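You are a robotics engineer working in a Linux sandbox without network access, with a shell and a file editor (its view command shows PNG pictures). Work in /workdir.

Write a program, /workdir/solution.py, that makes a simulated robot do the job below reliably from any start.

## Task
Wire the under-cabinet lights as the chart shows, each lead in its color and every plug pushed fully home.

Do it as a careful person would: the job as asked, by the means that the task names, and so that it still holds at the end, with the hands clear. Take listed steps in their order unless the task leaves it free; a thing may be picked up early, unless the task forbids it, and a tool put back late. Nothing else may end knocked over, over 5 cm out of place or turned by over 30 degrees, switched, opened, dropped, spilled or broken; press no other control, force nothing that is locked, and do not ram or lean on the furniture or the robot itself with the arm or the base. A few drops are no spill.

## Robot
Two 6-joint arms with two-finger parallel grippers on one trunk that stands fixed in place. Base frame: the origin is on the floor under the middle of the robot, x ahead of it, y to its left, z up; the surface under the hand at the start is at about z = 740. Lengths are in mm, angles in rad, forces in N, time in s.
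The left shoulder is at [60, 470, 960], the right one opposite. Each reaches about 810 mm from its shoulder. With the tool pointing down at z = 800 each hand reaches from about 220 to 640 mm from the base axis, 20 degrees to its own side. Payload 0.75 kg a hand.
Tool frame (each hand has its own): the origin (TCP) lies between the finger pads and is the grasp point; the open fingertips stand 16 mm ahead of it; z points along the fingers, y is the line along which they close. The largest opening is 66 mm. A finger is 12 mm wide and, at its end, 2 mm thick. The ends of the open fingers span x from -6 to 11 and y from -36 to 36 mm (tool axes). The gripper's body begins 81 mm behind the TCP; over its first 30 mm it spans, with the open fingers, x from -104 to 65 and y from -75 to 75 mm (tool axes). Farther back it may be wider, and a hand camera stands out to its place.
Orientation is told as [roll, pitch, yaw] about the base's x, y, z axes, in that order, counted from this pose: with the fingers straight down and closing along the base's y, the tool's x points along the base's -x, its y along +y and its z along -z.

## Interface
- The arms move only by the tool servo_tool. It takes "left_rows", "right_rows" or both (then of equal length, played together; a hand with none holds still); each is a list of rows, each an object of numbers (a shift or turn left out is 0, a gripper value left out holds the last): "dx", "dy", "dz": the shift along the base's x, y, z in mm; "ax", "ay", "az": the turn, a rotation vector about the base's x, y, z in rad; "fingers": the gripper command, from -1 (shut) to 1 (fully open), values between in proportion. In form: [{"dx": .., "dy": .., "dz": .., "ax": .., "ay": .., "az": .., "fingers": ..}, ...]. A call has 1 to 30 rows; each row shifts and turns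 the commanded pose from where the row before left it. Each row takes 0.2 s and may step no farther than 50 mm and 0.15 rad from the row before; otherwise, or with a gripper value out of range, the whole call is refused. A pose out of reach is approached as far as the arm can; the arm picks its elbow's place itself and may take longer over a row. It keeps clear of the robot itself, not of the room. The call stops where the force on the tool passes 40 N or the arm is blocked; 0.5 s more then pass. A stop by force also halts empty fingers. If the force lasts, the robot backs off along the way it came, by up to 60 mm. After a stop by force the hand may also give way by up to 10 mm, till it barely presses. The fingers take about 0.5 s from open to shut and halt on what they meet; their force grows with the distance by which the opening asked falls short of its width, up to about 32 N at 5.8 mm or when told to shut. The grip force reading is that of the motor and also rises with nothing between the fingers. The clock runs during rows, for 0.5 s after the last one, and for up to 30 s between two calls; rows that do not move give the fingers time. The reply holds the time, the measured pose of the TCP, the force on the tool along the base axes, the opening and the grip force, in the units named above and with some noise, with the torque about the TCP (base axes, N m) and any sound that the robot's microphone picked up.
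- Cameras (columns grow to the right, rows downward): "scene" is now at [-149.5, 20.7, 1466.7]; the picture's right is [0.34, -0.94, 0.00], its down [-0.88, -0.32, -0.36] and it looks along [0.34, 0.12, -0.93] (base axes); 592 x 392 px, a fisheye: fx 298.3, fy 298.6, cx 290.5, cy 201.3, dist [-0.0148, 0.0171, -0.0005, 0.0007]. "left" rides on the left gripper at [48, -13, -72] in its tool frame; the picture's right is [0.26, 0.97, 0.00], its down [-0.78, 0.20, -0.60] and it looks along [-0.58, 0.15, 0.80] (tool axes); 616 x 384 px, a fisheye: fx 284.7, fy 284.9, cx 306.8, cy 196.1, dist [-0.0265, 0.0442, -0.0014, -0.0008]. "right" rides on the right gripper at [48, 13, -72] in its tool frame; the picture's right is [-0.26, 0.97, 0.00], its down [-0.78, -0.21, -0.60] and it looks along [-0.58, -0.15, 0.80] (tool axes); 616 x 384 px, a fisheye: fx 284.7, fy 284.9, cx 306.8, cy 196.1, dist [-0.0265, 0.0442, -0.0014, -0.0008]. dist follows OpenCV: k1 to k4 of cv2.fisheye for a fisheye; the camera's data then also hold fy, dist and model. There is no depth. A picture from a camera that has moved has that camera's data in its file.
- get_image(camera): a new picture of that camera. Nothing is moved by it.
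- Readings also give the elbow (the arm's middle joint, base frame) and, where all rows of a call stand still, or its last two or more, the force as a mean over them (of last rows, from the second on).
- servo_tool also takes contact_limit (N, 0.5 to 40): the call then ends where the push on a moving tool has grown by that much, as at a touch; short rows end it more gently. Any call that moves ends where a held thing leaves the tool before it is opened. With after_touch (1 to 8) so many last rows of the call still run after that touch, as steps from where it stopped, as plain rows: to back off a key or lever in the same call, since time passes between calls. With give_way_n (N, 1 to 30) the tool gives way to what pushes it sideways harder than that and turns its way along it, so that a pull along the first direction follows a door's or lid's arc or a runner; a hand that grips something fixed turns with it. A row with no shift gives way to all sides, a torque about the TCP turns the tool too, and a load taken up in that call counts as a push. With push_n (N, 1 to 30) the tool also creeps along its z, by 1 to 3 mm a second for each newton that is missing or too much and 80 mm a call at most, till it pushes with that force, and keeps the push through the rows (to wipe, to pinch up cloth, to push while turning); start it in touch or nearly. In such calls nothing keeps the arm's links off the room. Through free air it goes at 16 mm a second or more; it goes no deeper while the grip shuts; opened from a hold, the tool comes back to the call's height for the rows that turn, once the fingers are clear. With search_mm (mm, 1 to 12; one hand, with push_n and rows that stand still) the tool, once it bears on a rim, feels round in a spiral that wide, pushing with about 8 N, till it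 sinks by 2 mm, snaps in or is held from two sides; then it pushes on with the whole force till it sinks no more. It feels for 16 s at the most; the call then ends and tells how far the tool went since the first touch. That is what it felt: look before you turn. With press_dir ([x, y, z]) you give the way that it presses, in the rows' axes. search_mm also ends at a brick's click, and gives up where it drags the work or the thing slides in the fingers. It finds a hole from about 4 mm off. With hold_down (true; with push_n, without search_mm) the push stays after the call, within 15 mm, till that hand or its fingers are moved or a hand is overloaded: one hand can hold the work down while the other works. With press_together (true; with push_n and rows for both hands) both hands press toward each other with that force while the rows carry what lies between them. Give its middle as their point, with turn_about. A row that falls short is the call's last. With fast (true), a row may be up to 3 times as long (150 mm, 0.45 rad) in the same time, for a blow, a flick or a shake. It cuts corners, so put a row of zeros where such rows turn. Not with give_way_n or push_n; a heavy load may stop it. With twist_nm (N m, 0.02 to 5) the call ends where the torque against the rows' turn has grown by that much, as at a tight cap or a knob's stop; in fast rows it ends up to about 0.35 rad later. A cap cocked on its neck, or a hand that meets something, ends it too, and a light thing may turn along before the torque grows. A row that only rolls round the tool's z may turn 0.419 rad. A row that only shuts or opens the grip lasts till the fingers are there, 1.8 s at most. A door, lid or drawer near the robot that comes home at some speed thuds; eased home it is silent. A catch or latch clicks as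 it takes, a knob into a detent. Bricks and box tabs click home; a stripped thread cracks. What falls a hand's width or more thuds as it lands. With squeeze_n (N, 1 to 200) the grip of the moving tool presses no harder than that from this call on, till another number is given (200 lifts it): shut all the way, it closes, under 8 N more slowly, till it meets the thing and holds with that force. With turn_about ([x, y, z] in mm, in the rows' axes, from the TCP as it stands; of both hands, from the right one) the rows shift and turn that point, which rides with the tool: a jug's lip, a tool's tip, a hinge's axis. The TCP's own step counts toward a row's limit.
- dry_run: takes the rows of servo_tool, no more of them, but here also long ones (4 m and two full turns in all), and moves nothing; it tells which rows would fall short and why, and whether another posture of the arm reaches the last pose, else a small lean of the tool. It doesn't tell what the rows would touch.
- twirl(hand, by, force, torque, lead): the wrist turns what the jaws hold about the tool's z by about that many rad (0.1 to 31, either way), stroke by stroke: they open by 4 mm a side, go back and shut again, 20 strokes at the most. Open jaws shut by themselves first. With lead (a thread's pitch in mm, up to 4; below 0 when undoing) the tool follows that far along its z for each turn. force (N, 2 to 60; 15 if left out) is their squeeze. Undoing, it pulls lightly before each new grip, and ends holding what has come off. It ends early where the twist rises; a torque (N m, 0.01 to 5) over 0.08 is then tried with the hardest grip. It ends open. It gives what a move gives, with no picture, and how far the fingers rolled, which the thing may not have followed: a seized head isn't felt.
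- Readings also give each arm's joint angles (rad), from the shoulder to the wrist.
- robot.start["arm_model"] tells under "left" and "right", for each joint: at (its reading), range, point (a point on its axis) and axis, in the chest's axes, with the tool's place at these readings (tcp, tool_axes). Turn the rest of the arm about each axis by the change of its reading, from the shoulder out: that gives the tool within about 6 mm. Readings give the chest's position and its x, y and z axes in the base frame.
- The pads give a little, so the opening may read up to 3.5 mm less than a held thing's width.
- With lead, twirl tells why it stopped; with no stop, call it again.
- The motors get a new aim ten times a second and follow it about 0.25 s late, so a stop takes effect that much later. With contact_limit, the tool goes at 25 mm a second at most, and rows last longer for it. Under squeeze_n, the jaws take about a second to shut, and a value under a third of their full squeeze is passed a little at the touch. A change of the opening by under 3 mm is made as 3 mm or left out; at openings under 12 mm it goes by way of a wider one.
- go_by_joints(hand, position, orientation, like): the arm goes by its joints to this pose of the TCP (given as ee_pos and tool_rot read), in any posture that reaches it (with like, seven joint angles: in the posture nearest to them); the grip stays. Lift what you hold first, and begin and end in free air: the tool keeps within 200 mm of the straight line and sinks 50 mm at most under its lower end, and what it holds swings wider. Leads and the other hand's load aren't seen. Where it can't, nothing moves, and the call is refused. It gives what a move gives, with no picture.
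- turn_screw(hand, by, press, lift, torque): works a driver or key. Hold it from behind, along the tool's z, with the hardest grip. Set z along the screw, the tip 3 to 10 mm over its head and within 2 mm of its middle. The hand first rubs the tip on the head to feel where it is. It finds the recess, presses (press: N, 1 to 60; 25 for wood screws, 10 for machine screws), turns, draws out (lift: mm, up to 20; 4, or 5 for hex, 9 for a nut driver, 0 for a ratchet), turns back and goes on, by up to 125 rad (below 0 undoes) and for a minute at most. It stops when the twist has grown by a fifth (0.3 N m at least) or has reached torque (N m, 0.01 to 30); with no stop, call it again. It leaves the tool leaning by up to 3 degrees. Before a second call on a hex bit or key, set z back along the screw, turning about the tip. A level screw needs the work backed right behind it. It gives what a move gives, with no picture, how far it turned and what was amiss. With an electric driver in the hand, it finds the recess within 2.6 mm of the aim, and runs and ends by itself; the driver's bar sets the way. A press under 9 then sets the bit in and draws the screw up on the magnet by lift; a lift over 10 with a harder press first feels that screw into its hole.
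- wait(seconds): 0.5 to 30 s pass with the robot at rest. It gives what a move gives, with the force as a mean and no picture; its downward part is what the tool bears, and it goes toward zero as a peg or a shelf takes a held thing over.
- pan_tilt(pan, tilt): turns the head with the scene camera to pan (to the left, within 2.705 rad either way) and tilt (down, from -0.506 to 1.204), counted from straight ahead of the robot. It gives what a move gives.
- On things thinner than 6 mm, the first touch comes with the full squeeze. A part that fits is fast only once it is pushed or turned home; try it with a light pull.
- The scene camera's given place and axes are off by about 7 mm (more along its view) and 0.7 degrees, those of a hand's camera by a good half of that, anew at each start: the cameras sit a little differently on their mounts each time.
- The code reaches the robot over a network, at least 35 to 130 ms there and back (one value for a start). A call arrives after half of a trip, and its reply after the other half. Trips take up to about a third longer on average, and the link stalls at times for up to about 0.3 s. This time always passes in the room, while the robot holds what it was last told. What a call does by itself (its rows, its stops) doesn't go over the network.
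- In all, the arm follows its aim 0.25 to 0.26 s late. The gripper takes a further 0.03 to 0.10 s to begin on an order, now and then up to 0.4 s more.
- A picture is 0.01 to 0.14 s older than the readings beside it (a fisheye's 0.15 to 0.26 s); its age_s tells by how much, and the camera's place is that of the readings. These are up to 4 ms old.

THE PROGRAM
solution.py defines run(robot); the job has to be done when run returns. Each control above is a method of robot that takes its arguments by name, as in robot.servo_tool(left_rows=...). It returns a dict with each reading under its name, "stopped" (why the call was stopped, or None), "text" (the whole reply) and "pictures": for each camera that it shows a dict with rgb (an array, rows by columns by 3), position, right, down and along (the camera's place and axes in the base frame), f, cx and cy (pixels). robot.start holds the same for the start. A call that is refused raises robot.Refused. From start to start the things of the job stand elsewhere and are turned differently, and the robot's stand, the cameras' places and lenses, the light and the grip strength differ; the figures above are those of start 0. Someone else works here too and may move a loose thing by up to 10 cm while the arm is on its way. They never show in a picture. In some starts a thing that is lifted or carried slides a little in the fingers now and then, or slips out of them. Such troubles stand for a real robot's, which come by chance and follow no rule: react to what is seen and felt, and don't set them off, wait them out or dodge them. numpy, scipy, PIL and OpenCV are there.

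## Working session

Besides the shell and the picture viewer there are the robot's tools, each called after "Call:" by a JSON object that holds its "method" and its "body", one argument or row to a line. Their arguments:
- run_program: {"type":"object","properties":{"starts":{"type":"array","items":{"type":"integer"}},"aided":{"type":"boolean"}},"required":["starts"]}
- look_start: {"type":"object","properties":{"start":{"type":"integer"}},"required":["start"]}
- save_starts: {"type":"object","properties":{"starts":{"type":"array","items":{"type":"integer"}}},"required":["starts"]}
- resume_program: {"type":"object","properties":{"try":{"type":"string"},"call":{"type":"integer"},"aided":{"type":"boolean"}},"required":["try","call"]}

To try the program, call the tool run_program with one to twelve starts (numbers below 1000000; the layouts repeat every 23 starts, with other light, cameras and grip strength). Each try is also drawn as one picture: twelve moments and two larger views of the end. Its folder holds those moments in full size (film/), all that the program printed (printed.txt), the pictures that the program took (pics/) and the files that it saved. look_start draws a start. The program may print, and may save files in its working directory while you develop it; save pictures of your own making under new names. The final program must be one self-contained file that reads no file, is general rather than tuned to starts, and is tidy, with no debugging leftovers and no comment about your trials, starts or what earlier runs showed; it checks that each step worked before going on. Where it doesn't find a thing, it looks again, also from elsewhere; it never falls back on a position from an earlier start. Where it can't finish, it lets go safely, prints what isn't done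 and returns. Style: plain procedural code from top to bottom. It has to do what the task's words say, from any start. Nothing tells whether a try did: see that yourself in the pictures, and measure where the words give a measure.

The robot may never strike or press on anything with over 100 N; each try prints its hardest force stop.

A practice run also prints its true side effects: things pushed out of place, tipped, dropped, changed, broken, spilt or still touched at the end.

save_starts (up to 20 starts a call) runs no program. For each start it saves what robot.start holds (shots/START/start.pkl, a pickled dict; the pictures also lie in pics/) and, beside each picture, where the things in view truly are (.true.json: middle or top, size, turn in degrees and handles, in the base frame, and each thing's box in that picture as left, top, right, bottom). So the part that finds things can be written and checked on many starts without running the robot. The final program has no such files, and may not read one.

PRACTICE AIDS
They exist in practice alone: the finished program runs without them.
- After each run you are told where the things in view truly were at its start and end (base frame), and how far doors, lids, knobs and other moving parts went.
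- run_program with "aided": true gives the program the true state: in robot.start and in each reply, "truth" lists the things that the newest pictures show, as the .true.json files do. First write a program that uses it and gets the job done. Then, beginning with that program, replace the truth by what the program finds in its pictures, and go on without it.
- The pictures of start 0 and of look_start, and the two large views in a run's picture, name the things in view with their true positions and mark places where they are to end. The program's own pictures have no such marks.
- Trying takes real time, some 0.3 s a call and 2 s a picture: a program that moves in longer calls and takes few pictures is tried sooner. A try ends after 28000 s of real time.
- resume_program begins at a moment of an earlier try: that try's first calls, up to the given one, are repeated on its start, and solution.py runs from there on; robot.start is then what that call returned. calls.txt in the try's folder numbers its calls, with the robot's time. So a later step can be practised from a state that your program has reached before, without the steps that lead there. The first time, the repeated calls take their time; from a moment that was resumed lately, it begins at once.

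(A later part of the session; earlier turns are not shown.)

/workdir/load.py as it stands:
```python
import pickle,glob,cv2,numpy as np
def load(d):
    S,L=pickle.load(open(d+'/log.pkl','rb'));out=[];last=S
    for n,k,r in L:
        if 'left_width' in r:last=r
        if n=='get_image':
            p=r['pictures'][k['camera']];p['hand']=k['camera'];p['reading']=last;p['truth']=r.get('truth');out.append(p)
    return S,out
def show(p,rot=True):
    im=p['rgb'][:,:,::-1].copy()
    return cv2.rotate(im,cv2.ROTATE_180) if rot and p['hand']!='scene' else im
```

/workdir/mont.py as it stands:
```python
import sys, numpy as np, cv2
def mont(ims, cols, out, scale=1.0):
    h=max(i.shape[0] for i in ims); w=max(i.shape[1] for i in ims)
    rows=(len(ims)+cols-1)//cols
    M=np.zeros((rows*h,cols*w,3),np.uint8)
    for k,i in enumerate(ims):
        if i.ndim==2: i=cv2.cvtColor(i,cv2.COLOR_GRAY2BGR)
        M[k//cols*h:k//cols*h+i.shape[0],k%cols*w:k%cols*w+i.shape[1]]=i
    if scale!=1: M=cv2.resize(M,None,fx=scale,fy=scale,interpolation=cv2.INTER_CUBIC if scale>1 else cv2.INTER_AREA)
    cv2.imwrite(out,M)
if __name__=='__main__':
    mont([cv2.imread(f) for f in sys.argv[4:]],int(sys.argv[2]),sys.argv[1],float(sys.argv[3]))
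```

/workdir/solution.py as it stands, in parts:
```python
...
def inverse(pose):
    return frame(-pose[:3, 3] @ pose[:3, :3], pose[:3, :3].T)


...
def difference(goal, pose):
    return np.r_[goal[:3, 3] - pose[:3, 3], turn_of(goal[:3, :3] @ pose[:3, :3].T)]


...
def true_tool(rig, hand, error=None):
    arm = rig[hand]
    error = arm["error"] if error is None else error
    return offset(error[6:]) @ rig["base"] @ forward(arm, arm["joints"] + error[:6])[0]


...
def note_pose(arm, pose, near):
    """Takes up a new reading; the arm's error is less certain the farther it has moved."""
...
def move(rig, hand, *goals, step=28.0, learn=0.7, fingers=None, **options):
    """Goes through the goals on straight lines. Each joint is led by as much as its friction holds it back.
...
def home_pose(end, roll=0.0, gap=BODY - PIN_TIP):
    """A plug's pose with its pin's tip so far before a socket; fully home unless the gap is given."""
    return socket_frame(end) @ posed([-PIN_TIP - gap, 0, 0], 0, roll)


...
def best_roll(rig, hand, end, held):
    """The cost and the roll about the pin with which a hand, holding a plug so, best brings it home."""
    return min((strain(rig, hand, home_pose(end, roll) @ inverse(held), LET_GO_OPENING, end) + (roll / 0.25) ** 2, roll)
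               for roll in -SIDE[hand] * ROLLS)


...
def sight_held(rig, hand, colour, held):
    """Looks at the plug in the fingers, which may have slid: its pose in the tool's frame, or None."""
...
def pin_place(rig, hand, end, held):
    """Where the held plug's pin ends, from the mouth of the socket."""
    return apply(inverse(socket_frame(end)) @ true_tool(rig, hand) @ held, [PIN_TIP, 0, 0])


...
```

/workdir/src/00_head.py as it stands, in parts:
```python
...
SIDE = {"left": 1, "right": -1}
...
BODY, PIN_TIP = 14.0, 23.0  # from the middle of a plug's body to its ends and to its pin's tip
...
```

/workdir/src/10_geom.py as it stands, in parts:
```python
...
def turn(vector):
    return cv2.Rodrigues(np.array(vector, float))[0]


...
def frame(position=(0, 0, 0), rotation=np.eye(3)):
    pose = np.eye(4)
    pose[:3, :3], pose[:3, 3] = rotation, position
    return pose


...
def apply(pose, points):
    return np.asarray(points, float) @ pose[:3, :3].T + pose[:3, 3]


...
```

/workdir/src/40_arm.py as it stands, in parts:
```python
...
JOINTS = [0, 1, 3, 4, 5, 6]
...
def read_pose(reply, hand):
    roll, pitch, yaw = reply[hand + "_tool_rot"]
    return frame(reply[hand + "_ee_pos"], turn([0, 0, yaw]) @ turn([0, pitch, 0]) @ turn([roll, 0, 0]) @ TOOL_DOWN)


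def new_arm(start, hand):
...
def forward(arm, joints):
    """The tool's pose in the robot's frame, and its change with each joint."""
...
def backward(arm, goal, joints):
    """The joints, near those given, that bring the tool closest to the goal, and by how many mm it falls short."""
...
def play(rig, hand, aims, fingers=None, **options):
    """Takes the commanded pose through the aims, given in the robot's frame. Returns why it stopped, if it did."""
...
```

View /workdir/runs/010_start0/film.png

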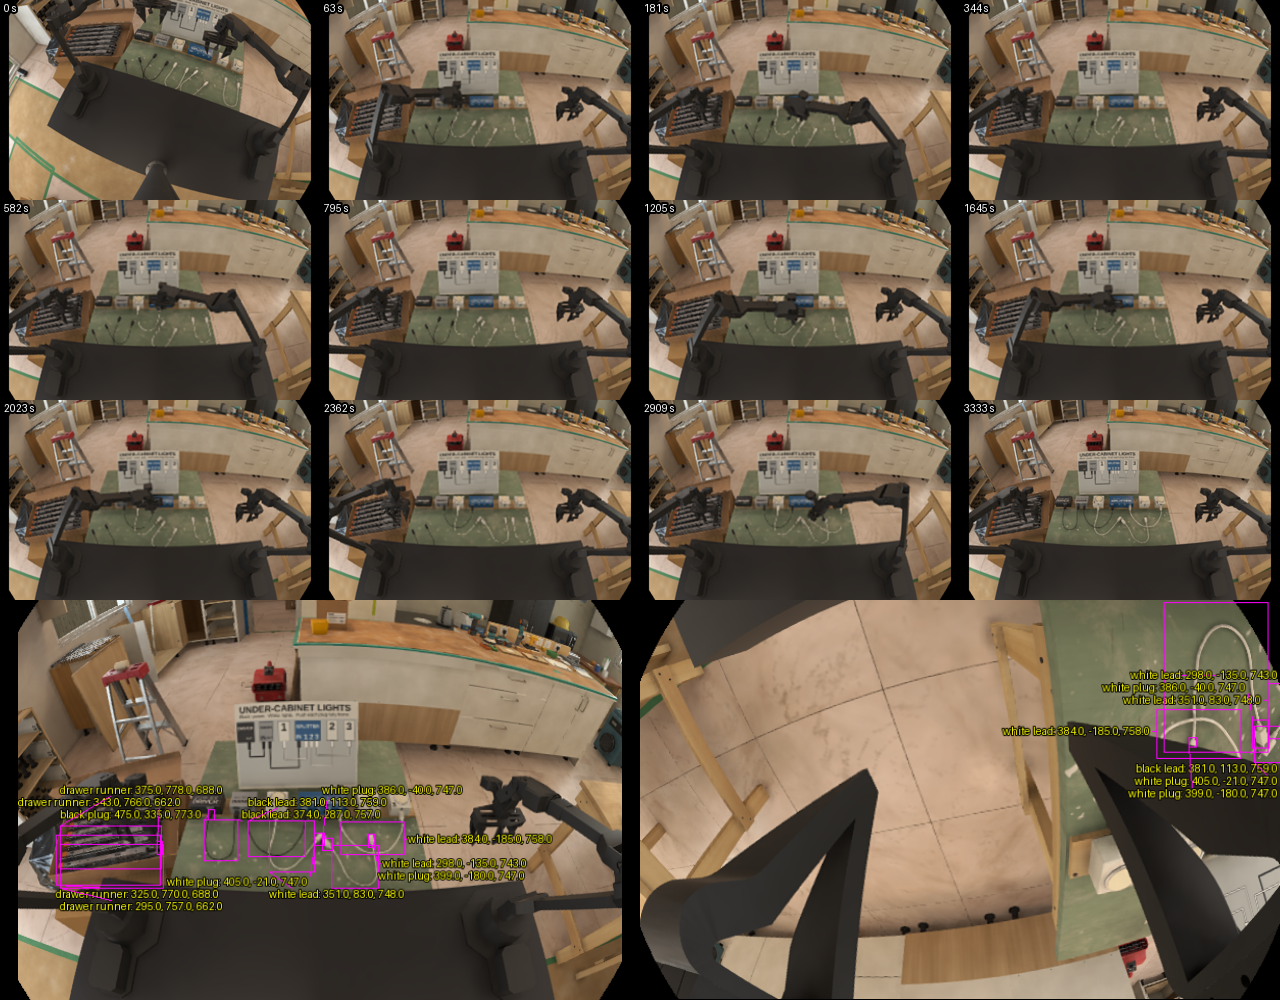

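```bash
cd /workdir && cat > a10.py <<'E'
from dev import *
start,LOG=pickle.load(open('runs/010_start0/log.pkl','rb'))
start['pictures']={h:dict(position=[0,0,0],right=[1,0,0],down=[0,1,0],along=[0,0,1]) for h in SIDE}
arms={h:new_arm(start,h) for h in SIDE}
D={h:[] for h in SIDE}
for e in LOG:
    if e[0]!='call' or e[2]!='servo_tool': continue
    k,r=e[3],e[4]
    for h in SIDE:
        if h+'_rows' in k:
            a=arms[h]
            for row in k[h+'_rows']:
                a['aim']=frame(a['aim'][:3,3]+[row['dx'],row['dy'],row['dz']],turn([row['ax'],row['ay'],row['az']])@a['aim'][:3,:3])
            if r['stopped']: a['aim']=read_pose(r,h)
            q=backward(a,read_pose(r,h),np.array(r[h+'_joint angles'])[JOINTS])[0]
            qc=backward(a,a['aim'],q)[0]
            J=forward(a,q)[1].copy();J[:3]/=1000
            tau=-J.T@np.r_[r[h+'_contact_force'],r[h+'_torque']]
            D[h].append((e[1],q,qc-q,tau,r[h+'_contact_force'],r[h+'_torque']))
np.set_printoptions(precision=2,suppress=True,linewidth=200)
for n,q,d,t,F,T in D['right']:
    if 183<=n<=222: print(n,q,(d*1000).round(),t,F)
pickle.dump(D,open('a10.pkl','wb'))
print([e[4]['text'] for e in LOG if e[0]=='call' and e[1] in (197,)])
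E
python3 a10.py; grep -v '^$' runs/010_start0/printed.txt | grep -B7 -A7 HEARD | grep -E 'push|HEARD|done|sight' | cut -c1-120
```

```text
183 [ 0.93  0.8   1.26 -0.22  0.75  1.15] [-3. 25. -2.  3. -2. -6.] [ 0.78  2.92  2.29  0.3   0.53 -0.03] [3.1, 1.9, 4.6]
184 [ 0.93  0.81  1.27 -0.22  0.75  1.16] [-2. 23. -8.  4.  4. -7.] [ 0.05  3.02  2.42  0.15  0.62 -0.03] [2.3, 2.9, 4.7]
186 [ 0.92  0.84  1.21 -0.23  0.76  1.13] [ -3.  24. -24.  -0.  20.  -8.] [ 0.15 -1.31 -4.4  -0.29 -2.64 -0.03] [-10.5, -12.8, 2.0]
187 [ 0.92  0.84  1.21 -0.23  0.76  1.13] [ -3.  24. -22.  -1.  19.  -8.] [ 0.32 -1.27 -4.55 -0.3  -2.74 -0.06] [-10.8, -13.6, 2.2]
189 [ 0.91  0.86  1.18 -0.23  0.78  1.11] [ -3.  18. -11.  -1.   5.   1.] [ 0.38 -0.67 -4.29 -0.14 -2.82 -0.  ] [-11.2, -14.0, 3.4]
190 [ 0.91  0.86  1.17 -0.23  0.78  1.12] [-3. 17. -8.  2. -3. -2.] [ 0.33 -0.2  -3.02 -0.03 -2.43  0.03] [-7.7, -9.5, 3.7]
191 [ 0.91  0.86  1.19 -0.23  0.77  1.12] [  4. -26.   6.  -1.  -3.   2.] [-0.81 -0.8   3.32  0.02  2.65  0.02] [10.0, 13.6, -5.9]
192 [ 0.91  0.86  1.19 -0.23  0.77  1.12] [ -3.  18. -22.   6.  16.  -7.] [-0.05 -0.09 -1.17 -0.14 -0.81 -0.05] [-3.4, -3.7, 1.2]
193 [ 0.91  0.85  1.19 -0.23  0.77  1.12] [  2. -23.  -7.   1.  13.  -2.] [-0.89 -0.88  3.55 -0.07  3.1  -0.01] [10.2, 13.9, -6.8]
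194 [ 0.91  0.85  1.18 -0.23  0.77  1.12] [ -5.  26. -29.   6.  17.  -9.] [ 0.06 -1.31 -4.49 -0.23 -2.93  0.01] [-10.8, -12.6, 2.4]
195 [ 0.9   0.87  1.15 -0.21  0.79  1.1 ] [ -4.  26. -30.  -2.  15.  -9.] [-0.21 -0.64 -5.47 -0.35 -3.81 -0.04] [-15.9, -17.4, 5.1]
196 [ 0.89  0.88  1.13 -0.21  0.81  1.09] [ -6.  23. -21.  -5.   1. -11.] [-0.56 -0.37 -6.83 -0.67 -4.99 -0.19] [-21.3, -22.2, 7.5]
197 [ 0.89  0.89  1.11 -0.21  0.82  1.09] [0. 0. 0. 0. 0. 0.] [-0.41  3.19  1.8   0.22  0.5   0.03] [-0.8, 0.1, 4.9]
198 [ 0.94  0.83  1.25 -0.25  0.75  1.17] [  2. -31.  17.  -1. -14.   6.] [-0.45 -0.42  4.23  0.14  2.98 -0.01] [11.7, 15.6, -5.9]
199 [ 0.94  0.82  1.26 -0.25  0.75  1.17] [  1. -30.  15.   2. -13.   3.] [-0.81  0.29  4.35  0.07  2.86 -0.01] [10.5, 15.1, -4.3]
201 [ 0.92  0.84  1.21 -0.24  0.76  1.14] [ -5.  17. -10.   4.   6.  -9.] [ 0.19 -1.39 -4.95 -0.27 -3.02  0.  ] [-11.8, -14.5, 2.5]
202 [ 0.92  0.84  1.21 -0.23  0.76  1.14] [-4. 16. -8.  1.  4. -6.] [ 0.4  -1.39 -4.31 -0.18 -2.57  0.01] [-9.7, -12.6, 1.7]
204 [ 0.91  0.85  1.19 -0.23  0.77  1.13] [ -4.  16.  -9.   2.   7. -10.] [ 0.47 -1.3  -4.65 -0.18 -2.89  0.01] [-11.0, -14.1, 2.4]
205 [ 0.91  0.86  1.17 -0.23  0.78  1.11] [-3. 16. -9.  2.  8. -3.] [ 0.35 -1.59 -4.65 -0.17 -2.82  0.02] [-10.9, -13.5, 1.7]
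206 [ 0.9   0.87  1.15 -0.22  0.8   1.09] [ -4.  20. -15.  -1.   7.   2.] [-0.76 -0.19 -4.74 -0.45 -3.35 -0.04] [-15.2, -15.3, 5.2]
207 [ 0.9   0.88  1.13 -0.21  0.81  1.09] [ -7.  19. -12.  -8.  -2.  -1.] [-0.77 -0.7  -6.12 -0.51 -4.31 -0.05] [-18.7, -19.1, 5.8]
208 [ 0.94  0.82  1.25 -0.26  0.76  1.17] [  2. -28.  11.   3. -12.   1.] [-0.4  -0.28  4.19  0.16  2.91 -0.02] [11.5, 15.2, -5.4]
209 [ 0.94  0.82  1.25 -0.26  0.76  1.17] [  2. -28.  10.   3. -12.   1.] [ 0.12 -0.07  4.25  0.26  2.88 -0.03] [12.0, 14.4, -5.0]
211 [ 0.92  0.84  1.21 -0.24  0.77  1.14] [-5. 17. -8.  4.  3. -8.] [ 0.27 -1.32 -4.69 -0.2  -2.87  0.02] [-11.1, -13.9, 2.3]
212 [ 0.92  0.84  1.21 -0.24  0.77  1.14] [-5. 17. -8.  3.  5. -7.] [-0.05 -1.01 -4.27 -0.27 -2.63 -0.01] [-10.9, -12.8, 2.5]
214 [ 0.91  0.85  1.19 -0.23  0.78  1.12] [-5. 18. -8.  4.  1. -8.] [ 0.97 -1.25 -4.59 -0.04 -2.89  0.03] [-10.2, -14.5, 2.4]
215 [ 0.91  0.87  1.17 -0.23  0.78  1.11] [-4. 13. -1.  2. -2. -6.] [-0.18 -1.7  -4.83 -0.33 -2.89  0.03] [-11.9, -13.4, 1.7]
216 [ 0.9   0.87  1.15 -0.22  0.79  1.1 ] [ -5.  19. -12.   3.   3.  -5.] [-0.06 -1.07 -5.18 -0.29 -3.53 -0.02] [-13.9, -15.5, 3.9]
217 [ 0.9   0.88  1.14 -0.21  0.79  1.09] [ -6.  20. -14.  -1.   1.  -7.] [ 0.11 -1.26 -6.68 -0.35 -4.58 -0.07] [-18.2, -20.6, 5.2]
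218 [ 0.89  0.88  1.13 -0.21  0.8   1.09] [ -8.  22. -16.  -4.  -4. -10.] [-0.55  0.22 -6.44 -0.49 -4.88 -0.11] [-21.0, -22.0, 8.4]
219 [ 0.89  0.88  1.12 -0.2   0.81  1.08] [-10.  26. -23.  -9.  -2.  -9.] [-0.91  1.01 -6.5  -0.57 -5.22 -0.14] [-23.1, -23.3, 10.4]
220 [ 0.89  0.89  1.12 -0.2   0.81  1.07] [-13.  30. -31.  -9.  -1. -13.] [-2.02  0.19 -7.28 -0.83 -5.55 -0.12] [-25.6, -23.3, 9.5]
221 [ 0.89  0.89  1.1  -0.19  0.83  1.07] [0. 0. 0. 0. 0. 0.] [-0.48  4.58  4.99  0.29  2.17 -0.02] [7.3, 9.7, 4.8]
222 [ 0.94  0.82  1.26 -0.26  0.74  1.18] [  3. -26.   6.   5.  -1.  -3.] [-0.07  0.17  4.42  0.22  2.89 -0.03] [11.8, 14.7, -4.7]
["clock: 206.0\nleft_ee_pos: [254.9, 438.8, 938.2]\nleft_tool_rot: [0.043, 0.021, -0.049]\nleft_contact_force: [-1.0, -0.1, 0.7]\nleft_torque: [-0.03, 0.07, 0.04]\nleft_width: 66.0\nleft_finger_force: 0.0\nleft_joint angles: [0.199, -0.436, 0.0, 2.416, -0.044, 1.19, 0.166]\nleft_elbow: [-11.1, 484.1, 1256.8]\nright_ee_pos: [465.0, -16.3, 791.1]\nright_tool_rot: [0.192, -0.312, -0.112]\nright_contact_force: [-0.8, 0.1, 4.9]\nright_torque: [0.09, -0.34, 0.01]\nright_width: 12.9\nright_finger_force: 32.2\nright_joint angles: [0.892, 0.888, 0.0, 1.112, -0.208, 0.819, 1.091]\nright_elbow: [230.2, -258.9, 1102.9]\nright joints allow a turn about the tool's z of: [1.92, -4.014]\nchest position: [-0.3, -0.1, 960.0]\nchest axes: [[1.0, 0.0, 0.0003], [0.0, 1.0, 0.0001], [-0.0003, -0.0001, 1.0]]\nhead pan, tilt: [0.002, 0.848]\nstops so far: 2, the hardest at 40 N\nstopped in row 1 (right hand): the force on the tool passed its limit at 40 N (the readings are from after the stop); the commanded pose is now the measured one"]
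  push 53 l 2 [1.5 0.  0.3] [-10.3, 9.2, 4.3]
  push 54 l 5 [ 2.5 -0.3  0.5] [-13.4, 12.4, 4.9]
  push 55 l 8 [ 3.7 -0.1  0.5] [-16.6, 13.8, 7.8]
  push 56 l 11 [ 4.8 -0.5  0.3] [-21.0, 15.7, 9.5]
  push 57 l 14 [ 6.3 -0.5  0.2] [-25.4, 20.7, 12.0]
  HEARD 58 snap
  push 58 l 17 [ 9.7 -0.6 -0.3] [-23.0, 17.1, 12.2]
  sight 63 [-13.8 132.7  -0.2] [ 0.6 -0.9 -0.1] d [ 0.2 -0.3 -0.2] 46 0.82
  done 63 l ('light 1', '1') [ 0.2 -0.3 -0.2]
  push 1089 l 2 [ 1.4  0.3 -0.5] [-9.1, 7.5, 2.9]
  push 1090 l 5 [ 3.9 -0.5 -0. ] [-13.2, 7.7, 4.8]
  push 1091 l 8 [ 5.  -0.8 -0.1] [-18.5, 11.3, 9.1]
  push 1092 l 11 [ 5.2 -0.7 -0.2] [-22.6, 12.4, 9.8]
  push 1093 l 14 [ 5.6 -0.7 -0.3] [-25.4, 12.8, 11.1]
  push 1094 l 17 [ 8.  -0.6 -3.3] [-29.9, 15.3, 12.9]
  HEARD 1095 snap
  push 1095 l 20 [11.4 -0.9 -3.9] [-25.7, 14.4, 10.3]
  sight 1100 [-14.1 222.   -0.2] [ 2.1 -1.9  0.1] d [-0.1 -1.  -0.2] 27 0.69
  done 1100 l ('dimmer', 'OUT') [-0.1 -1.  -0.2]
  push 2686 r 2 [ 1.7 -0.4  0.2] [-12.1, -5.9, 5.1]
  push 2687 r 5 [ 2.7 -0.4  0.2] [-14.8, -7.1, 8.1]
  push 2688 r 8 [ 4.2 -0.6  0.1] [-17.1, -7.4, 9.2]
  HEARD 2689 snap
  push 2689 r 11 [ 7.5 -0.6 -0. ] [-17.9, -7.5, 8.8]
  sight 2694 [ -15.1 -267.6    0. ] [-0.3  0.9 -0.1] d [-1.1  0.4  0. ] 45 0.80
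  done 2694 r ('light 3', '3') [-1.1  0.4  0. ]
  push 2931 r 2 [1.1 0.1 0.2] [-12.4, -13.6, 4.4]
  push 2932 r 5 [ 2.4 -0.1  0. ] [-14.7, -12.3, 6.8]
  push 2933 r 8 [3.2 0.2 0.1] [-17.5, -14.9, 8.4]
  push 2934 r 11 [ 4.4 -0.1  0.1] [-22.8, -19.2, 9.4]
  push 2935 r 14 [ 5.8  0.3 -0.3] [-24.7, -19.1, 12.6]
  push 2936 r 17 [ 8.1  0.2 -0.6] [-26.5, -21.6, 12.6]
  HEARD 2937 snap
  push 2937 r 20 [ 9.6  0.3 -0.3] [-1.6, -0.6, 1.9]
  sight 2942 [-14.2 -67.2   0.1] [-0.8  0.3  0.2] d [-0.2  0.8  0.1] 45 0.80
  done 2942 r ('splitter', '3') [-0.2  0.8  0.1]
  push 3001 l 2 [ 1.4 -0.1 -0.5] [-10.9, 6.4, 2.5]
  push 3002 l 5 [ 3.2 -0.2 -0.6] [-13.9, 6.7, 5.0]
  push 3003 l 8 [ 4.8  0.  -0.8] [-17.9, 9.4, 9.3]
  push 3004 l 11 [ 6.6 -0.1 -0.6] [-21.2, 8.8, 11.5]
  HEARD 3005 snap
  push 3005 l 14 [10.1 -0.3 -0.9] [-20.7, 10.1, 8.7]
  sight 3010 [-13.6 263.2  -0.3] [ 0.3  0.9 -0.2] d [ 0.4  0.2 -0.3] 44 0.79
  done 3010 l ('dimmer', 'IN') [ 0.4  0.2 -0.3]
  push 3109 l 2 [ 1.4 -0.2 -0.4] [-6.6, 2.5, 2.6]
  push 3110 l 5 [ 3.3 -0.1 -0.3] [-11.3, 1.7, 5.1]
  push 3111 l 8 [ 5.5 -0.1 -0.4] [-15.1, 3.4, 6.1]
  push 3112 l 11 [ 7.   0.1 -0.5] [-18.7, 4.1, 8.7]
  HEARD 3113 snap
  push 3113 l 14 [10.5 -0.  -0.5] [-16.4, 4.0, 6.4]
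  sight 3118 [-17.8 353.   -0.2] [ 0.4 -2.  -0.2] d [-3.8 -0.  -0.2] 13 0.24
  done 3118 l ('driver', 'OUT') None
```

```bash
cd /workdir && cat > mkres.py <<'E'
"""mkres.py RUN CALL EXPFILE: solution.py that goes on from the look at that call"""
import sys,pickle,base64,glob
run,call,exp=sys.argv[1],int(sys.argv[2]),sys.argv[3]
start,LOG=pickle.load(open(f'runs/{run}/log.pkl','rb'))
looks=[e for e in LOG if e[0]=='look' and e[1]==call]
e=looks[-1]; st=e[3]
if e[5]: st[e[2]]['error']=e[4]
extra={k:[x for x in LOG if x[0]==k and x[1]<=call][-1:] for k in ('held','plan','sight')}
blob=base64.b64encode(pickle.dumps((st,extra,e[2]))).decode()
src=''.join(open(f).read() for f in sorted(glob.glob('src/*.py')))
dbg=open('dbg.py').read()
open('solution.py','w').write(src+'\nimport base64,pickle\nST,EXTRA,HAND=pickle.loads(base64.b64decode("%s"))\n'%blob+open(exp).read()+dbg)
E
cat > e1.py <<'E'
def run(robot):
    rig = dict(ST, robot=robot, reply=robot.start, heard=''); hand = HAND
    held = EXTRA['held'][0][3]; end = EXTRA['plan'][0][3]
    cost, roll = best_roll(rig, hand, end, held)
    def show(tag):
        r = rig['reply']; note_pose(rig[hand], read_pose(r, hand), np.array(r[hand + '_joint angles'])[JOINTS])
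        d = difference(true_tool(rig, hand) @ held, home_pose(end, roll))
        print(tag, r['clock'], pin_place(rig, hand, end, held), np.degrees(d[3:]), r[hand + '_contact_force'], r[hand + '_torque'], r['stopped'], r.get('heard'))
    for gap in (8, 4.5, 8, 4.5, 8, 4.5):
        move(rig, hand, home_pose(end, roll, gap) @ inverse(held), step=8)
        if gap < 5 and np.linalg.norm(pin_place(rig, hand, end, held)[1:]) < 1.0: break
    show('before')
    move(rig, hand, home_pose(end, roll, -2) @ inverse(held), step=6, learn=0); show('in')
    axis = [float(v) for v in inverse(rig['base'])[:3, 0]]
    for f in (8, 12, 16, 20, 24, 28):
        rig['reply'] = r = robot.servo_tool(**{hand + '_rows': [{}] * 5}, push_n=f, press_dir=axis, give_way_n=2)
        show('push %d' % f); print(r['text'].split('head pan')[1])
        if r.get('heard') or r['stopped']: break
    rig['reply'] = robot.wait(seconds=1); show('wait')
    rig[hand]['aim'] = read_pose(rig['reply'], hand)
    sight_held(rig, hand, 'white', held); show('look')
E
python3 mkres.py 010_start0 188 e1.py && python3 -c "import solution"; sed -n 186,196p runs/010_start0/calls.txt | cut -c1-200
```

```text
186 196.3 s servo_tool
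187 197.2 s servo_tool
188 197.3 s get_image
189 198.2 s servo_tool
190 199.2 s servo_tool
191 200.2 s servo_tool
192 201.0 s servo_tool
193 201.8 s servo_tool
194 202.8 s servo_tool
195 203.8 s servo_tool
196 204.7 s servo_tool
```

Call:
{"method": "resume_program", "body": {
  "try": "010_start0",
  "call": 188,
  "aided": true
}}

```text
start 0: the program ran to its end; ended at 208 s after 9 calls; force stops 2, the hardest at 40 N; side effects: led white2 b is still touched; picture: runs/011_start0/film.png
truly, at the start (base frame, mm): black lead middle [235.0, 291.0, 743.0]; black plug middle [299.0, 387.0, 747.0], turned -57.0 degrees; black plug middle [343.0, 308.0, 747.0], turned -57.0 degrees; black lead middle [288.0, 206.0, 743.0]; black plug middle [403.0, 229.0, 747.0], turned -100.0 degrees; black plug middle [373.0, 143.0, 747.0], turned -100.0 degrees; white lead middle [273.0, 70.0, 743.0]; white plug middle [380.0, 92.0, 747.0], turned -99.0 degrees; white plug middle [368.0, 16.0, 747.0], turned -99.0 degrees; white lead middle [261.0, -27.0, 743.0]; white plug middle [375.0, -40.0, 747.0], turned -118.0 degrees; white plug middle [322.0, -113.0, 747.0], turned -118.0 degrees; white lead middle [295.0, -276.0, 743.0]; white plug middle [399.0, -227.0, 747.0], turned -88.0 degrees; white plug middle [398.0, -317.0, 747.0], turned -88.0 degrees; wiring chart middle [714.0, 58.0, 873.0], turned -88.0 degrees
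truly, at the end (base frame, mm): black lead middle [235.0, 291.0, 743.0]; black plug middle [299.0, 387.0, 747.0], turned -57.0 degrees; black plug middle [343.0, 308.0, 747.0], turned -57.0 degrees; black lead middle [288.0, 206.0, 743.0]; black plug middle [403.0, 229.0, 747.0], turned -100.0 degrees; black plug middle [373.0, 143.0, 747.0], turned -100.0 degrees; white lead middle [378.0, 48.0, 757.0]; white plug middle [475.0, 115.0, 772.0], turned -89.0 degrees; white plug middle [476.0, -18.0, 772.0], turned -90.0 degrees; white lead middle [261.0, -27.0, 743.0]; white plug middle [375.0, -40.0, 747.0], turned -118.0 degrees; white plug middle [322.0, -113.0, 747.0], turned -118.0 degrees; white lead middle [295.0, -276.0, 743.0]; white plug middle [399.0, -227.0, 747.0], turned -88.0 degrees; white plug middle [398.0, -317.0, 747.0], turned -88.0 degrees; wiring chart middle [714.0, 58.0, 873.0], turned -88.0 degrees
```

```bash
cd /workdir && grep -v '^$' runs/011_start0/printed.txt | cut -c1-260
```

```text
before 199.1 [-4.3  0.5 -0. ] [-0.1  0.3 -0.3] [-10.9, -14.4, 2.3] [0.26, -0.22, 0.08] None None
in 200.2 [ 0.4 -0.3  0.1] [ 0.   0.3 -0.3] [-14.2, -16.3, 2.4] [0.21, -0.23, 0.06] None None
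push 8 201.8 [ 2.8 -0.5 -0.2] [-0.2  0.8 -0.5] [-18.8, -17.6, 7.0] [0.08, -0.12, -0.11] None None
, tilt: [0.002, 0.848]
stops so far: 1, the hardest at 40 N
push 12 203.5 [ 4.1 -0.2 -0. ] [-0.3  1.1 -0.2] [-11.8, -4.8, 9.7] [-0.23, 0.05, -0.14] None None
, tilt: [0.002, 0.848]
stops so far: 1, the hardest at 40 N
  STOP 6 stopped in row 4 (right hand): the force on the tool passed its limit at 40 N (the readings are from after the stop); the commanded pose is now the measured one
  HEARD 6 snap
push 16 204.9 [ 8.6 -0.1 -0.2] [-0.6  2.   0.2] [6.0, 8.7, 4.3] [-0.18, -0.06, -0.07] stopped in row 4 (right hand): the force on the tool passed its limit at 40 N (the readings are from after the stop); the commanded pose is now the measured one snap
, tilt: [0.002, 0.848]
heard: snap
stops so far: 2, the hardest at 40 N
stopped in row 4 (right hand): the force on the tool passed its limit at 40 N (the readings are from after the stop); the commanded pose is now the measured one
wait 206.5 [ 8.5 -0.2 -0.2] [-0.6  2.   0.1] [5.4, 8.3, 2.5] [-0.37, 0.12, -0.06] None None
    look 9 r [-13.3  -2.1  17.6] 159 0.85 jump [ 0.2  0.2 -0.1] [ 0.  -0.1  0.1] 
  held 9 [ 5.9  0.  16.1] pitch 19.3 | [-0.1  0.   0. ] [-0.  -0.2 -0.2] 27 0.72 | [-0.1  0.   0.1] [-0.1 -0.2 -0.2] 28 0.76 12.8
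look 207.3 [ 8.6 -0.  -0.3] [-0.6  1.9  0.2] [5.5, 7.7, 1.5] [-0.37, 0.16, -0.06] None None
real 13 cpu 0 
```

```bash
cd /workdir && cat > a11.py <<'E'
from dev import *
from scipy.optimize import least_squares
start,LOG=pickle.load(open('runs/010_start0/log.pkl','rb'))
start['pictures']={h:dict(position=[0,0,0],right=[1,0,0],down=[0,1,0],along=[0,0,1]) for h in SIDE}
D=pickle.load(open('a10.pkl','rb'))
np.set_printoptions(precision=2,suppress=True,linewidth=200)
for h in SIDE:
    a=new_arm(start,h);A=[];B=[];N=[]
    rows=[]
    for n,q,d,t,F,T in D[h]:
        J=forward(a,q)[1].copy();J[:3]/=1000
        rows.append((n,q,-np.linalg.inv(J).T*d,np.r_[F,T]))
    for r0,r1 in zip(rows,rows[1:]):
        if np.abs(r1[1]-r0[1]).max()<0.2 and max(np.linalg.norm(r0[3][:3]),np.linalg.norm(r1[3][:3]))<24 and np.abs(r0[2]).max()>0 and np.abs(r1[2]).max()>0 and abs(r1[1][4])>0:
            A.append((r1[2]-r0[2])[:3]);B.append((r1[3]-r0[3])[:3]);N.append(r1[0])
    A=np.array(A);B=np.array(B)
    s=least_squares(lambda K:(A@K-B).ravel(),np.ones(6)*50,loss='cauchy',f_scale=0.7)
    res=A@s.x-B
    print(h,len(A),s.x,np.percentile(np.abs(res),[50,75,90],axis=0), np.percentile(np.abs(B),[50,75,90],axis=0))
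    if h=='right':
        for n,q,M,W in rows:
            if 183<=n<=222: print(n,(M@s.x),W)
E
python3 a11.py
```

```text
left 760 [-16.51 106.67 -33.54   6.62  50.04   7.73] [[ 1.    1.27  0.72]
 [ 3.82  4.    1.33]
 [11.84 13.8   1.9 ]] [[ 1.    1.1   0.8 ]
 [ 4.13  4.1   1.7 ]
 [16.18 17.53  7.3 ]]
right 877 [-39.05 106.04 -26.44  -8.95  36.62   9.53] [[ 1.42  1.63  0.76]
 [ 5.31  5.95  1.3 ]
 [12.8  15.57  2.  ]] [[ 1.3   1.5   0.9 ]
 [ 6.6   8.2   2.4 ]
 [19.   21.82  8.84]]
183 [-4.73 -6.45  4.8   0.97 -0.54  0.16] [ 3.1   1.9   4.6  -0.26  0.21 -0.08]
184 [-4.28 -5.97  4.14  1.12 -0.62  0.19] [ 2.3   2.9   4.7  -0.28  0.2  -0.09]
186 [-3.99 -5.76  3.28  1.56 -0.96  0.28] [-10.5  -12.8    2.     0.28  -0.14   0.04]
187 [-3.98 -5.71  3.2   1.52 -0.95  0.28] [-10.8  -13.6    2.2    0.35  -0.13   0.04]
189 [-2.96 -4.31  3.02  0.87 -0.46  0.24] [-11.2  -14.     3.4    0.24  -0.24   0.04]
190 [-2.59 -3.56  3.42  0.46 -0.18  0.11] [-7.7  -9.5   3.7  -0.35  0.15 -0.06]
191 [ 5.22  7.2  -4.78 -1.27  0.71 -0.3 ] [10.   13.6  -5.9  -0.14  0.09 -0.01]
192 [-2.46 -3.68  2.31  1.12 -0.6   0.21] [-3.4  -3.7   1.2   0.06  0.   -0.03]
193 [ 5.03  6.47 -5.26 -0.63  0.35 -0.19] [10.2  13.9  -6.8   0.26 -0.06  0.07]
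194 [-3.7  -5.42  3.85  1.41 -0.75  0.27] [-10.8  -12.6    2.4   -0.02  -0.03   0.  ]
195 [-3.89 -5.23  3.97  1.26 -0.84  0.2 ] [-15.9  -17.4    5.1    0.17  -0.19  -0.02]
196 [-3.06 -4.1   4.2   0.61 -0.44  0.02] [-21.3  -22.2    7.5    0.23  -0.13  -0.14]
197 [0. 0. 0. 0. 0. 0.] [-0.8   0.1   4.9   0.09 -0.34  0.01]
198 [ 5.51  7.9  -5.1  -1.76  0.97 -0.39] [11.7  15.6  -5.9  -0.26  0.2  -0.07]
199 [ 5.37  7.66 -4.94 -1.65  0.94 -0.39] [10.5  15.1  -4.3  -0.28  0.23 -0.07]
201 [-2.74 -4.12  2.8   0.86 -0.44  0.14] [-11.8  -14.5    2.5    0.25  -0.18   0.06]
202 [-2.73 -4.01  2.81  0.76 -0.42  0.14] [ -9.7  -12.6    1.7    0.25  -0.17   0.07]
204 [-3.   -4.21  2.48  0.91 -0.57  0.12] [-11.   -14.1    2.4    0.25  -0.18   0.07]
205 [-3.06 -4.42  2.55  0.98 -0.54  0.22] [-10.9  -13.5    1.7    0.23  -0.23   0.06]
206 [-3.2  -4.7   3.24  0.98 -0.52  0.27] [-15.2  -15.3    5.2    0.22  -0.2    0.  ]
207 [-2.86 -4.15  3.73  0.55 -0.35  0.12] [-18.7  -19.1    5.8    0.18  -0.24  -0.03]
208 [ 5.35  7.75 -4.64 -1.64  0.94 -0.41] [11.5  15.2  -5.4  -0.28  0.19 -0.09]
209 [ 5.29  7.66 -4.52 -1.63  0.94 -0.41] [12.   14.4  -5.   -0.23  0.19 -0.08]
211 [-2.91 -4.28  3.04  0.8  -0.4   0.13] [-11.1  -13.9    2.3    0.23  -0.21   0.07]
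212 [-3.   -4.43  2.86  0.89 -0.48  0.16] [-10.9  -12.8    2.5    0.26  -0.21   0.05]
214 [-3.08 -4.37  3.25  0.75 -0.39  0.11] [-10.2  -14.5    2.4    0.24  -0.19   0.08]
215 [-2.75 -3.69  2.54  0.55 -0.33  0.07] [-11.9  -13.4    1.7    0.26  -0.18   0.09]
216 [-3.13 -4.44  3.34  0.83 -0.43  0.16] [-13.9  -15.5    3.9    0.03  -0.12  -0.03]
217 [-3.16 -4.44  3.74  0.73 -0.42  0.11] [-18.2  -20.6    5.2    0.13  -0.22  -0.07]
218 [-3.06 -4.3   4.41  0.52 -0.32  0.02] [-21.   -22.     8.4    0.15  -0.23  -0.1 ]
219 [-3.21 -4.7   5.04  0.59 -0.39  0.04] [-23.1  -23.3   10.4    0.12  -0.21  -0.14]
220 [-3.27 -4.98  5.68  0.64 -0.4   0.02] [-25.6  -23.3    9.5    0.07  -0.25  -0.15]
221 [0. 0. 0. 0. 0. 0.] [ 7.3   9.7   4.8  -0.41  0.12 -0.14]
222 [ 4.68  6.9  -5.06 -1.14  0.6  -0.33] [11.8  14.7  -4.7  -0.25  0.21 -0.09]
```

```bash
cd /workdir && cat > e2.py <<'E'
def run(robot):
    rig = dict(ST, robot=robot, reply=robot.start, heard=''); hand = HAND
    held = EXTRA['held'][0][3]; end = EXTRA['plan'][0][3]
    cost, roll = best_roll(rig, hand, end, held)
    def show(tag):
        r = rig['reply']; note_pose(rig[hand], read_pose(r, hand), np.array(r[hand + '_joint angles'])[JOINTS])
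        d = difference(true_tool(rig, hand) @ held, home_pose(end, roll))
        print(tag, r['clock'], pin_place(rig, hand, end, held), np.degrees(d[3:]), r[hand + '_contact_force'], r[hand + '_torque'], r['text'].split('head pan')[1].replace('\n', ' ')[22:200])
    axis = inverse(rig['base'])[:3, 0]
    def call(tag, rows, **k):
        rig['reply'] = r = robot.servo_tool(**{hand + '_rows': [dict(zip(('dx', 'dy', 'dz'), map(float, row))) for row in rows]}, **k); show(tag)
        return r.get('heard') or r['stopped']
    Z = np.zeros(3); ax = [float(v) for v in axis]
    for way in ('search', 'plain', 'shove', 'give', 'give2'):
        print('=====', way)
        for gap in (8, 4.5, 8, 4.5, 8, 4.5):
            move(rig, hand, home_pose(end, roll, gap) @ inverse(held), step=8)
            if gap < 5 and np.linalg.norm(pin_place(rig, hand, end, held)[1:]) < 1.0: break
        show('before')
        move(rig, hand, home_pose(end, roll, -2) @ inverse(held), step=6, learn=0); show('in')
        if way == 'search':
            for f in (14, 18, 22):
                if call('s%d' % f, [Z] * 5, push_n=f, press_dir=ax, search_mm=2): break
        if way == 'plain':
            for f in (10, 14, 18, 22):
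                if call('p%d' % f, [Z] * 8, push_n=f, press_dir=ax): break
        if way == 'shove':
            for d in (12, 14, 16):
                call('d%d' % d, [axis * d])
                if rig['reply'].get('heard'): break
        if way == 'give':
            for f in (10, 12, 14, 16, 18):
                if call('g%d' % f, [Z] * 8, push_n=f, press_dir=ax, give_way_n=1): break
        if way == 'give2':
            tip = rig['base'][:3, :3].T @ (apply(true_tool(rig, hand) @ held, [PIN_TIP, 0, 0]) - true_tool(rig, hand)[:3, 3])
            for f in (10, 12, 14, 16, 18):
                if call('g%d' % f, [axis * 0.3] * 8, push_n=f, press_dir=ax, give_way_n=1, turn_about=[float(v) for v in tip]): break
        call('rest', [Z] * 2)
        for k in range(3):
            call('pull', [Z] * 6, push_n=14 + 4 * k, press_dir=[-v for v in ax], give_way_n=2)
            if pin_place(rig, hand, end, held)[0] < 0: break
        else: return
        rig[hand]['aim'] = read_pose(rig['reply'], hand)
        for gap in (30, 26, 12):
            move(rig, hand, home_pose(end, roll, gap) @ inverse(held), step=8)
        held = sight_held(rig, hand, 'white', held)
E
python3 mkres.py 010_start0 188 e2.py && python3 -c "import solution"
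```

```text
(no output)
```

Call:
{"method": "resume_program", "body": {
  "try": "010_start0",
  "call": 188,
  "aided": true
}}

```text
start 0: the program ran to its end; ended at 242 s after 39 calls; force stops 6, the hardest at 40 N; side effects: led white2 b is still touched; picture: runs/012_start0/film.png
truly, at the start (base frame, mm): black lead middle [235.0, 291.0, 743.0]; black plug middle [299.0, 387.0, 747.0], turned -57.0 degrees; black plug middle [343.0, 308.0, 747.0], turned -57.0 degrees; black lead middle [288.0, 206.0, 743.0]; black plug middle [403.0, 229.0, 747.0], turned -100.0 degrees; black plug middle [373.0, 143.0, 747.0], turned -100.0 degrees; white lead middle [273.0, 70.0, 743.0]; white plug middle [380.0, 92.0, 747.0], turned -99.0 degrees; white plug middle [368.0, 16.0, 747.0], turned -99.0 degrees; white lead middle [261.0, -27.0, 743.0]; white plug middle [375.0, -40.0, 747.0], turned -118.0 degrees; white plug middle [322.0, -113.0, 747.0], turned -118.0 degrees; white lead middle [295.0, -276.0, 743.0]; white plug middle [399.0, -227.0, 747.0], turned -88.0 degrees; white plug middle [398.0, -317.0, 747.0], turned -88.0 degrees; wiring chart middle [714.0, 58.0, 873.0], turned -88.0 degrees
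truly, at the end (base frame, mm): black lead middle [235.0, 291.0, 743.0]; black plug middle [299.0, 387.0, 747.0], turned -57.0 degrees; black plug middle [343.0, 308.0, 747.0], turned -57.0 degrees; black lead middle [288.0, 206.0, 743.0]; black plug middle [403.0, 229.0, 747.0], turned -100.0 degrees; black plug middle [373.0, 143.0, 747.0], turned -100.0 degrees; white lead middle [374.0, 50.0, 755.0]; white plug middle [475.0, 115.0, 772.0], turned -89.0 degrees; white plug middle [466.0, -17.0, 773.0], turned -88.0 degrees; white lead middle [261.0, -27.0, 743.0]; white plug middle [375.0, -40.0, 747.0], turned -118.0 degrees; white plug middle [322.0, -113.0, 747.0], turned -118.0 degrees; white lead middle [295.0, -276.0, 743.0]; white plug middle [399.0, -227.0, 747.0], turned -88.0 degrees; white plug middle [398.0, -317.0, 747.0], turned -88.0 degrees; wiring chart middle [714.0, 58.0, 873.0], turned -88.0 degrees
```

```bash
cd /workdir && grep -v '^$' runs/012_start0/printed.txt | grep -v STOP| cut -c1-250
```

```text
===== search
before 199.1 [-4.1  0.3  0.2] [-0.1  0.3 -0.3] [-11.2, -13.3, 1.9] [0.24, -0.18, 0.06]  stops so far: 1, the hardest at 40 N
in 200.2 [-0.3 -0.4  0.2] [-0.1  0.3 -0.3] [-12.5, -13.4, 4.0] [-0.12, 0.05, -0.07]  stops so far: 1, the hardest at 40 N
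s14 204.4 [ 4.9  0.2 -1.2] [-0.3  1.8  0.1] [0.4, 1.5, 4.6] [0.1, -0.32, -0.06]  stops so far: 2, the hardest at 40 N stopped in row 5 (right hand): the force on the tool passed its limit at 40 N (the readings are from after the stop); the commanded 
rest 205.4 [ 4.8  0.1 -1.2] [-0.3  1.8  0.1] [5.4, 8.3, 2.9] [-0.37, 0.06, -0.06]  stops so far: 2, the hardest at 40 N
pull 207.3 [-19.4  -0.9 -12.7] [-1.4  2.3  0. ] [11.2, 14.1, -3.8] [-0.25, 0.23, -0.05]  stops so far: 2, the hardest at 40 N
    look 11 r [-34.7  -1.9  18.6] 70 0.76 jump [ 0.1 -0.1  0.2] [-0.  0. -0.] 
  held 11 [ 5.9  0.  15.7] pitch 18.2 | [-0.1  0.   0.4] [ 0.1 -1.3  0.2] 27 0.74 | [-0.  -0.   0.2] [ 0.1 -2.4  0.3] 27 0.74 12.8
===== plain
before 215.2 [-4.9  0.6 -0.7] [0.2 0.  0.1] [5.4, 6.6, -5.5] [-0.33, 0.13, -0.06]  stops so far: 2, the hardest at 40 N
in 216.2 [-0.1 -0.7  0.6] [-0.1  0.2  0.1] [-13.7, -14.1, 3.2] [0.23, -0.21, 0.0]  stops so far: 2, the hardest at 40 N
p10 218.5 [ 3.7 -0.6  0.1] [-0.4  1.  -0.4] [-22.0, -20.9, 8.7] [0.08, -0.14, -0.11]  stops so far: 2, the hardest at 40 N
p14 219.8 [ 4.8  0.2 -0.2] [-0.7  1.5 -0.7] [1.1, 2.4, 5.3] [0.08, -0.27, -0.04]  stops so far: 3, the hardest at 40 N stopped in row 4 (right hand): the force on the tool passed its limit at 40 N (the readings are from after the stop); the commanded
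rest 220.8 [ 4.8  0.2 -0.1] [-0.7  1.5 -0.7] [2.8, 3.3, 3.7] [-0.25, -0.04, -0.03]  stops so far: 3, the hardest at 40 N
pull 222.7 [-20.7  -1.5 -13.1] [-1.8  1.9 -0.7] [11.4, 15.3, -4.7] [-0.25, 0.23, -0.11]  stops so far: 3, the hardest at 40 N
    move 21 r [-52.4  -2.3  16.6] MISS [-0.1 -2.6 -8.7] [-0.7  0.5 -0.2] [ 0.9  0.8  1.3 -0.2  0.8  1.1]
    look 25 r [-34.5  -1.   17.4] 77 0.80 jump [-0.1  0.4 -0.1] [ 0.  0. -0.] 
  held 25 [ 5.9  0.  15.7] pitch 17.6 | [-0.  0.  0.] [-0.  -0.6  0.1] 27 0.72 | [ 0.1  0.  -0.1] [ 0.1 -1.   0.1] 27 0.75 12.8
===== shove
before 232.0 [-6.3  0.6  2.4] [-0.1  0.1  0.2] [-10.8, -14.6, 2.3] [0.25, -0.2, 0.04]  stops so far: 3, the hardest at 40 N
in 233.0 [-0.9 -0.4  0.3] [-0.1  0.2  0.2] [-9.1, -10.0, 2.5] [-0.22, 0.27, -0.04]  stops so far: 3, the hardest at 40 N
d12 233.9 [ 4.1 -0.1 -0.2] [-0.4  0.8 -0.4] [-26.0, -24.2, 9.3] [0.07, -0.19, -0.12]  stops so far: 3, the hardest at 40 N
d14 234.8 [ 5.2  0.7 -1.8] [-0.4  1.3 -0.6] [9.8, 12.6, 4.1] [-0.23, 0.33, -0.09]  stops so far: 4, the hardest at 40 N stopped in row 1 (right hand): the force on the tool passed its limit at 40 N (the readings are from after the stop); the commande
d16 235.7 [ 5.3  0.4 -2. ] [-1.1  2.4 -0.3] [-28.5, -26.5, 5.5] [0.09, -0.12, -0.05]  stops so far: 4, the hardest at 40 N
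rest 236.7 [ 5.3  0.4 -2.1] [-1.1  2.5 -0.3] [-28.0, -25.0, 4.9] [0.13, -0.11, -0.11]  stops so far: 4, the hardest at 40 N
pull 238.6 [ 4.5 -0.3 -1.6] [0.3 0.  0.3] [-0.7, -1.2, -1.7] [-0.2, 0.15, 0.04]  stops so far: 5, the hardest at 40 N stopped in row 6 (right hand): the force on the tool passed its limit at 40 N (the readings are from after the stop); the commanded 
pull 240.1 [ 4.4 -0.3 -1. ] [ 1.1 -1.6  0.8] [-7.0, -10.1, -3.1] [0.22, -0.12, 0.13]  stops so far: 6, the hardest at 40 N stopped in row 5 (right hand): the force on the tool passed its limit at 40 N (the readings are from after the stop); the comma
pull 241.5 [0.1 0.8 2.2] [ 1.4 -2.9  1. ] [-13.1, -13.0, 0.7] [0.1, -0.01, 0.03]  stops so far: 7, the hardest at 40 N stopped in row 5 (right hand): the force on the tool passed its limit at 40 N (the readings are from after the stop); the commanded
real 58 cpu 0 
```

```bash
cd /workdir && cat > e3.py <<'E'
STIFF = np.array([170, 110, 200, 45, 100, 20.]) * 1000
def run(robot):
    rig = dict(ST, robot=robot, reply=robot.start, heard=''); hand = HAND; arm = rig[hand]
    held = EXTRA['held'][0][3]; end = EXTRA['plan'][0][3]
    cost, roll = best_roll(rig, hand, end, held)
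    def force(): return np.array(rig['reply'][hand + '_contact_force'])
    def show(tag, F0=0):
        r = rig['reply']; note_pose(rig[hand], read_pose(r, hand), np.array(r[hand + '_joint angles'])[JOINTS])
        d = difference(true_tool(rig, hand) @ held, home_pose(end, roll))
        dq = backward(arm, arm['aim'], arm['joints'])[0] - arm['joints']
        LOG.append(('probe', tag, arm['joints'], dq, force(), r[hand + '_torque']))
        print(tag, pin_place(rig, hand, end, held), np.degrees(d[3:]), force() - F0, r[hand + '_torque'], (dq * 1000).round(), r.get('heard') or '', 'STOP' if r['stopped'] else '')
    axis = inverse(rig['base'])[:3, 0]
    def call(tag, rows, **k):
        rig['reply'] = r = robot.servo_tool(**{hand + '_rows': [dict(zip(('dx', 'dy', 'dz'), map(float, row))) for row in rows]}, **k); show(tag)
        return r.get('heard') or r['stopped']
    def press(F0, sign):
        for k in range(16):
            now = F0 - force()
            want = axis * sign * min(max(sign * now @ axis, 0) + 4, 22)
            pose, J = forward(arm, arm['joints'])
            lever = pose[:3, :3] @ held[:3, 3]
            dq = J.T @ np.r_[want - now, np.cross(lever, want - now)] / STIFF
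            aim = forward(arm, backward(arm, arm['aim'], arm['joints'])[0] + 0.8 * dq)[0]
            stopped = play(rig, hand, [aim] * 3)
            show('k%d' % k, F0)
            if stopped or (sign > 0 and rig['reply'].get('heard')) or (sign < 0 and pin_place(rig, hand, end, held)[0] < 1): break
    Z = np.zeros(3); ax = [float(v) for v in axis]
    for way in ('own', 'give'):
        print('=====', way)
        for gap in (8, 4.5, 8, 4.5, 8, 4.5):
            move(rig, hand, home_pose(end, roll, gap) @ inverse(held), step=8); show('gap')
            if gap < 5 and np.linalg.norm(pin_place(rig, hand, end, held)[1:]) < 1.0: break
        F0 = np.array([-10.9, -13.6, 2.2])
        move(rig, hand, home_pose(end, roll, -1) @ inverse(held), step=6, learn=0); show('in', F0)
        if way == 'own': press(F0, 1)
        if way == 'give':
            for f in (6, 8, 10, 12, 14, 16, 18):
                if call('g%d' % f, [Z] * 12, push_n=f, press_dir=ax, give_way_n=1): break
            return
        play(rig, hand, [forward(arm, arm['joints'])[0]] * 3); show('relax')
        press(np.array([11.3, 14.8, -5]), -1)
        for gap in (30, 26, 12):
            move(rig, hand, home_pose(end, roll, gap) @ inverse(held), step=8)
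        held = sight_held(rig, hand, 'white', held)
E
python3 mkres.py 010_start0 188 e3.py && python3 -c "import solution"
```

```text
(no output)
```

Call:
{"method": "resume_program", "body": {
  "try": "010_start0",
  "call": 188,
  "aided": true
}}

```text
start 0: the program ran to its end; ended at 229 s after 24 calls; force stops 1, the hardest at 40 N; side effects: led white2 b is still touched; picture: runs/013_start0/film.png
truly, at the start (base frame, mm): black lead middle [235.0, 291.0, 743.0]; black plug middle [299.0, 387.0, 747.0], turned -57.0 degrees; black plug middle [343.0, 308.0, 747.0], turned -57.0 degrees; black lead middle [288.0, 206.0, 743.0]; black plug middle [403.0, 229.0, 747.0], turned -100.0 degrees; black plug middle [373.0, 143.0, 747.0], turned -100.0 degrees; white lead middle [273.0, 70.0, 743.0]; white plug middle [380.0, 92.0, 747.0], turned -99.0 degrees; white plug middle [368.0, 16.0, 747.0], turned -99.0 degrees; white lead middle [261.0, -27.0, 743.0]; white plug middle [375.0, -40.0, 747.0], turned -118.0 degrees; white plug middle [322.0, -113.0, 747.0], turned -118.0 degrees; white lead middle [295.0, -276.0, 743.0]; white plug middle [399.0, -227.0, 747.0], turned -88.0 degrees; white plug middle [398.0, -317.0, 747.0], turned -88.0 degrees; wiring chart middle [714.0, 58.0, 873.0], turned -88.0 degrees
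truly, at the end (base frame, mm): black lead middle [235.0, 291.0, 743.0]; black plug middle [299.0, 387.0, 747.0], turned -57.0 degrees; black plug middle [343.0, 308.0, 747.0], turned -57.0 degrees; black lead middle [288.0, 206.0, 743.0]; black plug middle [403.0, 229.0, 747.0], turned -100.0 degrees; black plug middle [373.0, 143.0, 747.0], turned -100.0 degrees; white lead middle [378.0, 48.0, 756.0]; white plug middle [475.0, 115.0, 772.0], turned -89.0 degrees; white plug middle [476.0, -18.0, 772.0], turned -90.0 degrees; white lead middle [261.0, -27.0, 743.0]; white plug middle [375.0, -40.0, 747.0], turned -118.0 degrees; white plug middle [322.0, -113.0, 747.0], turned -118.0 degrees; white lead middle [295.0, -276.0, 743.0]; white plug middle [399.0, -227.0, 747.0], turned -88.0 degrees; white plug middle [398.0, -317.0, 747.0], turned -88.0 degrees; wiring chart middle [714.0, 58.0, 873.0], turned -88.0 degrees
```

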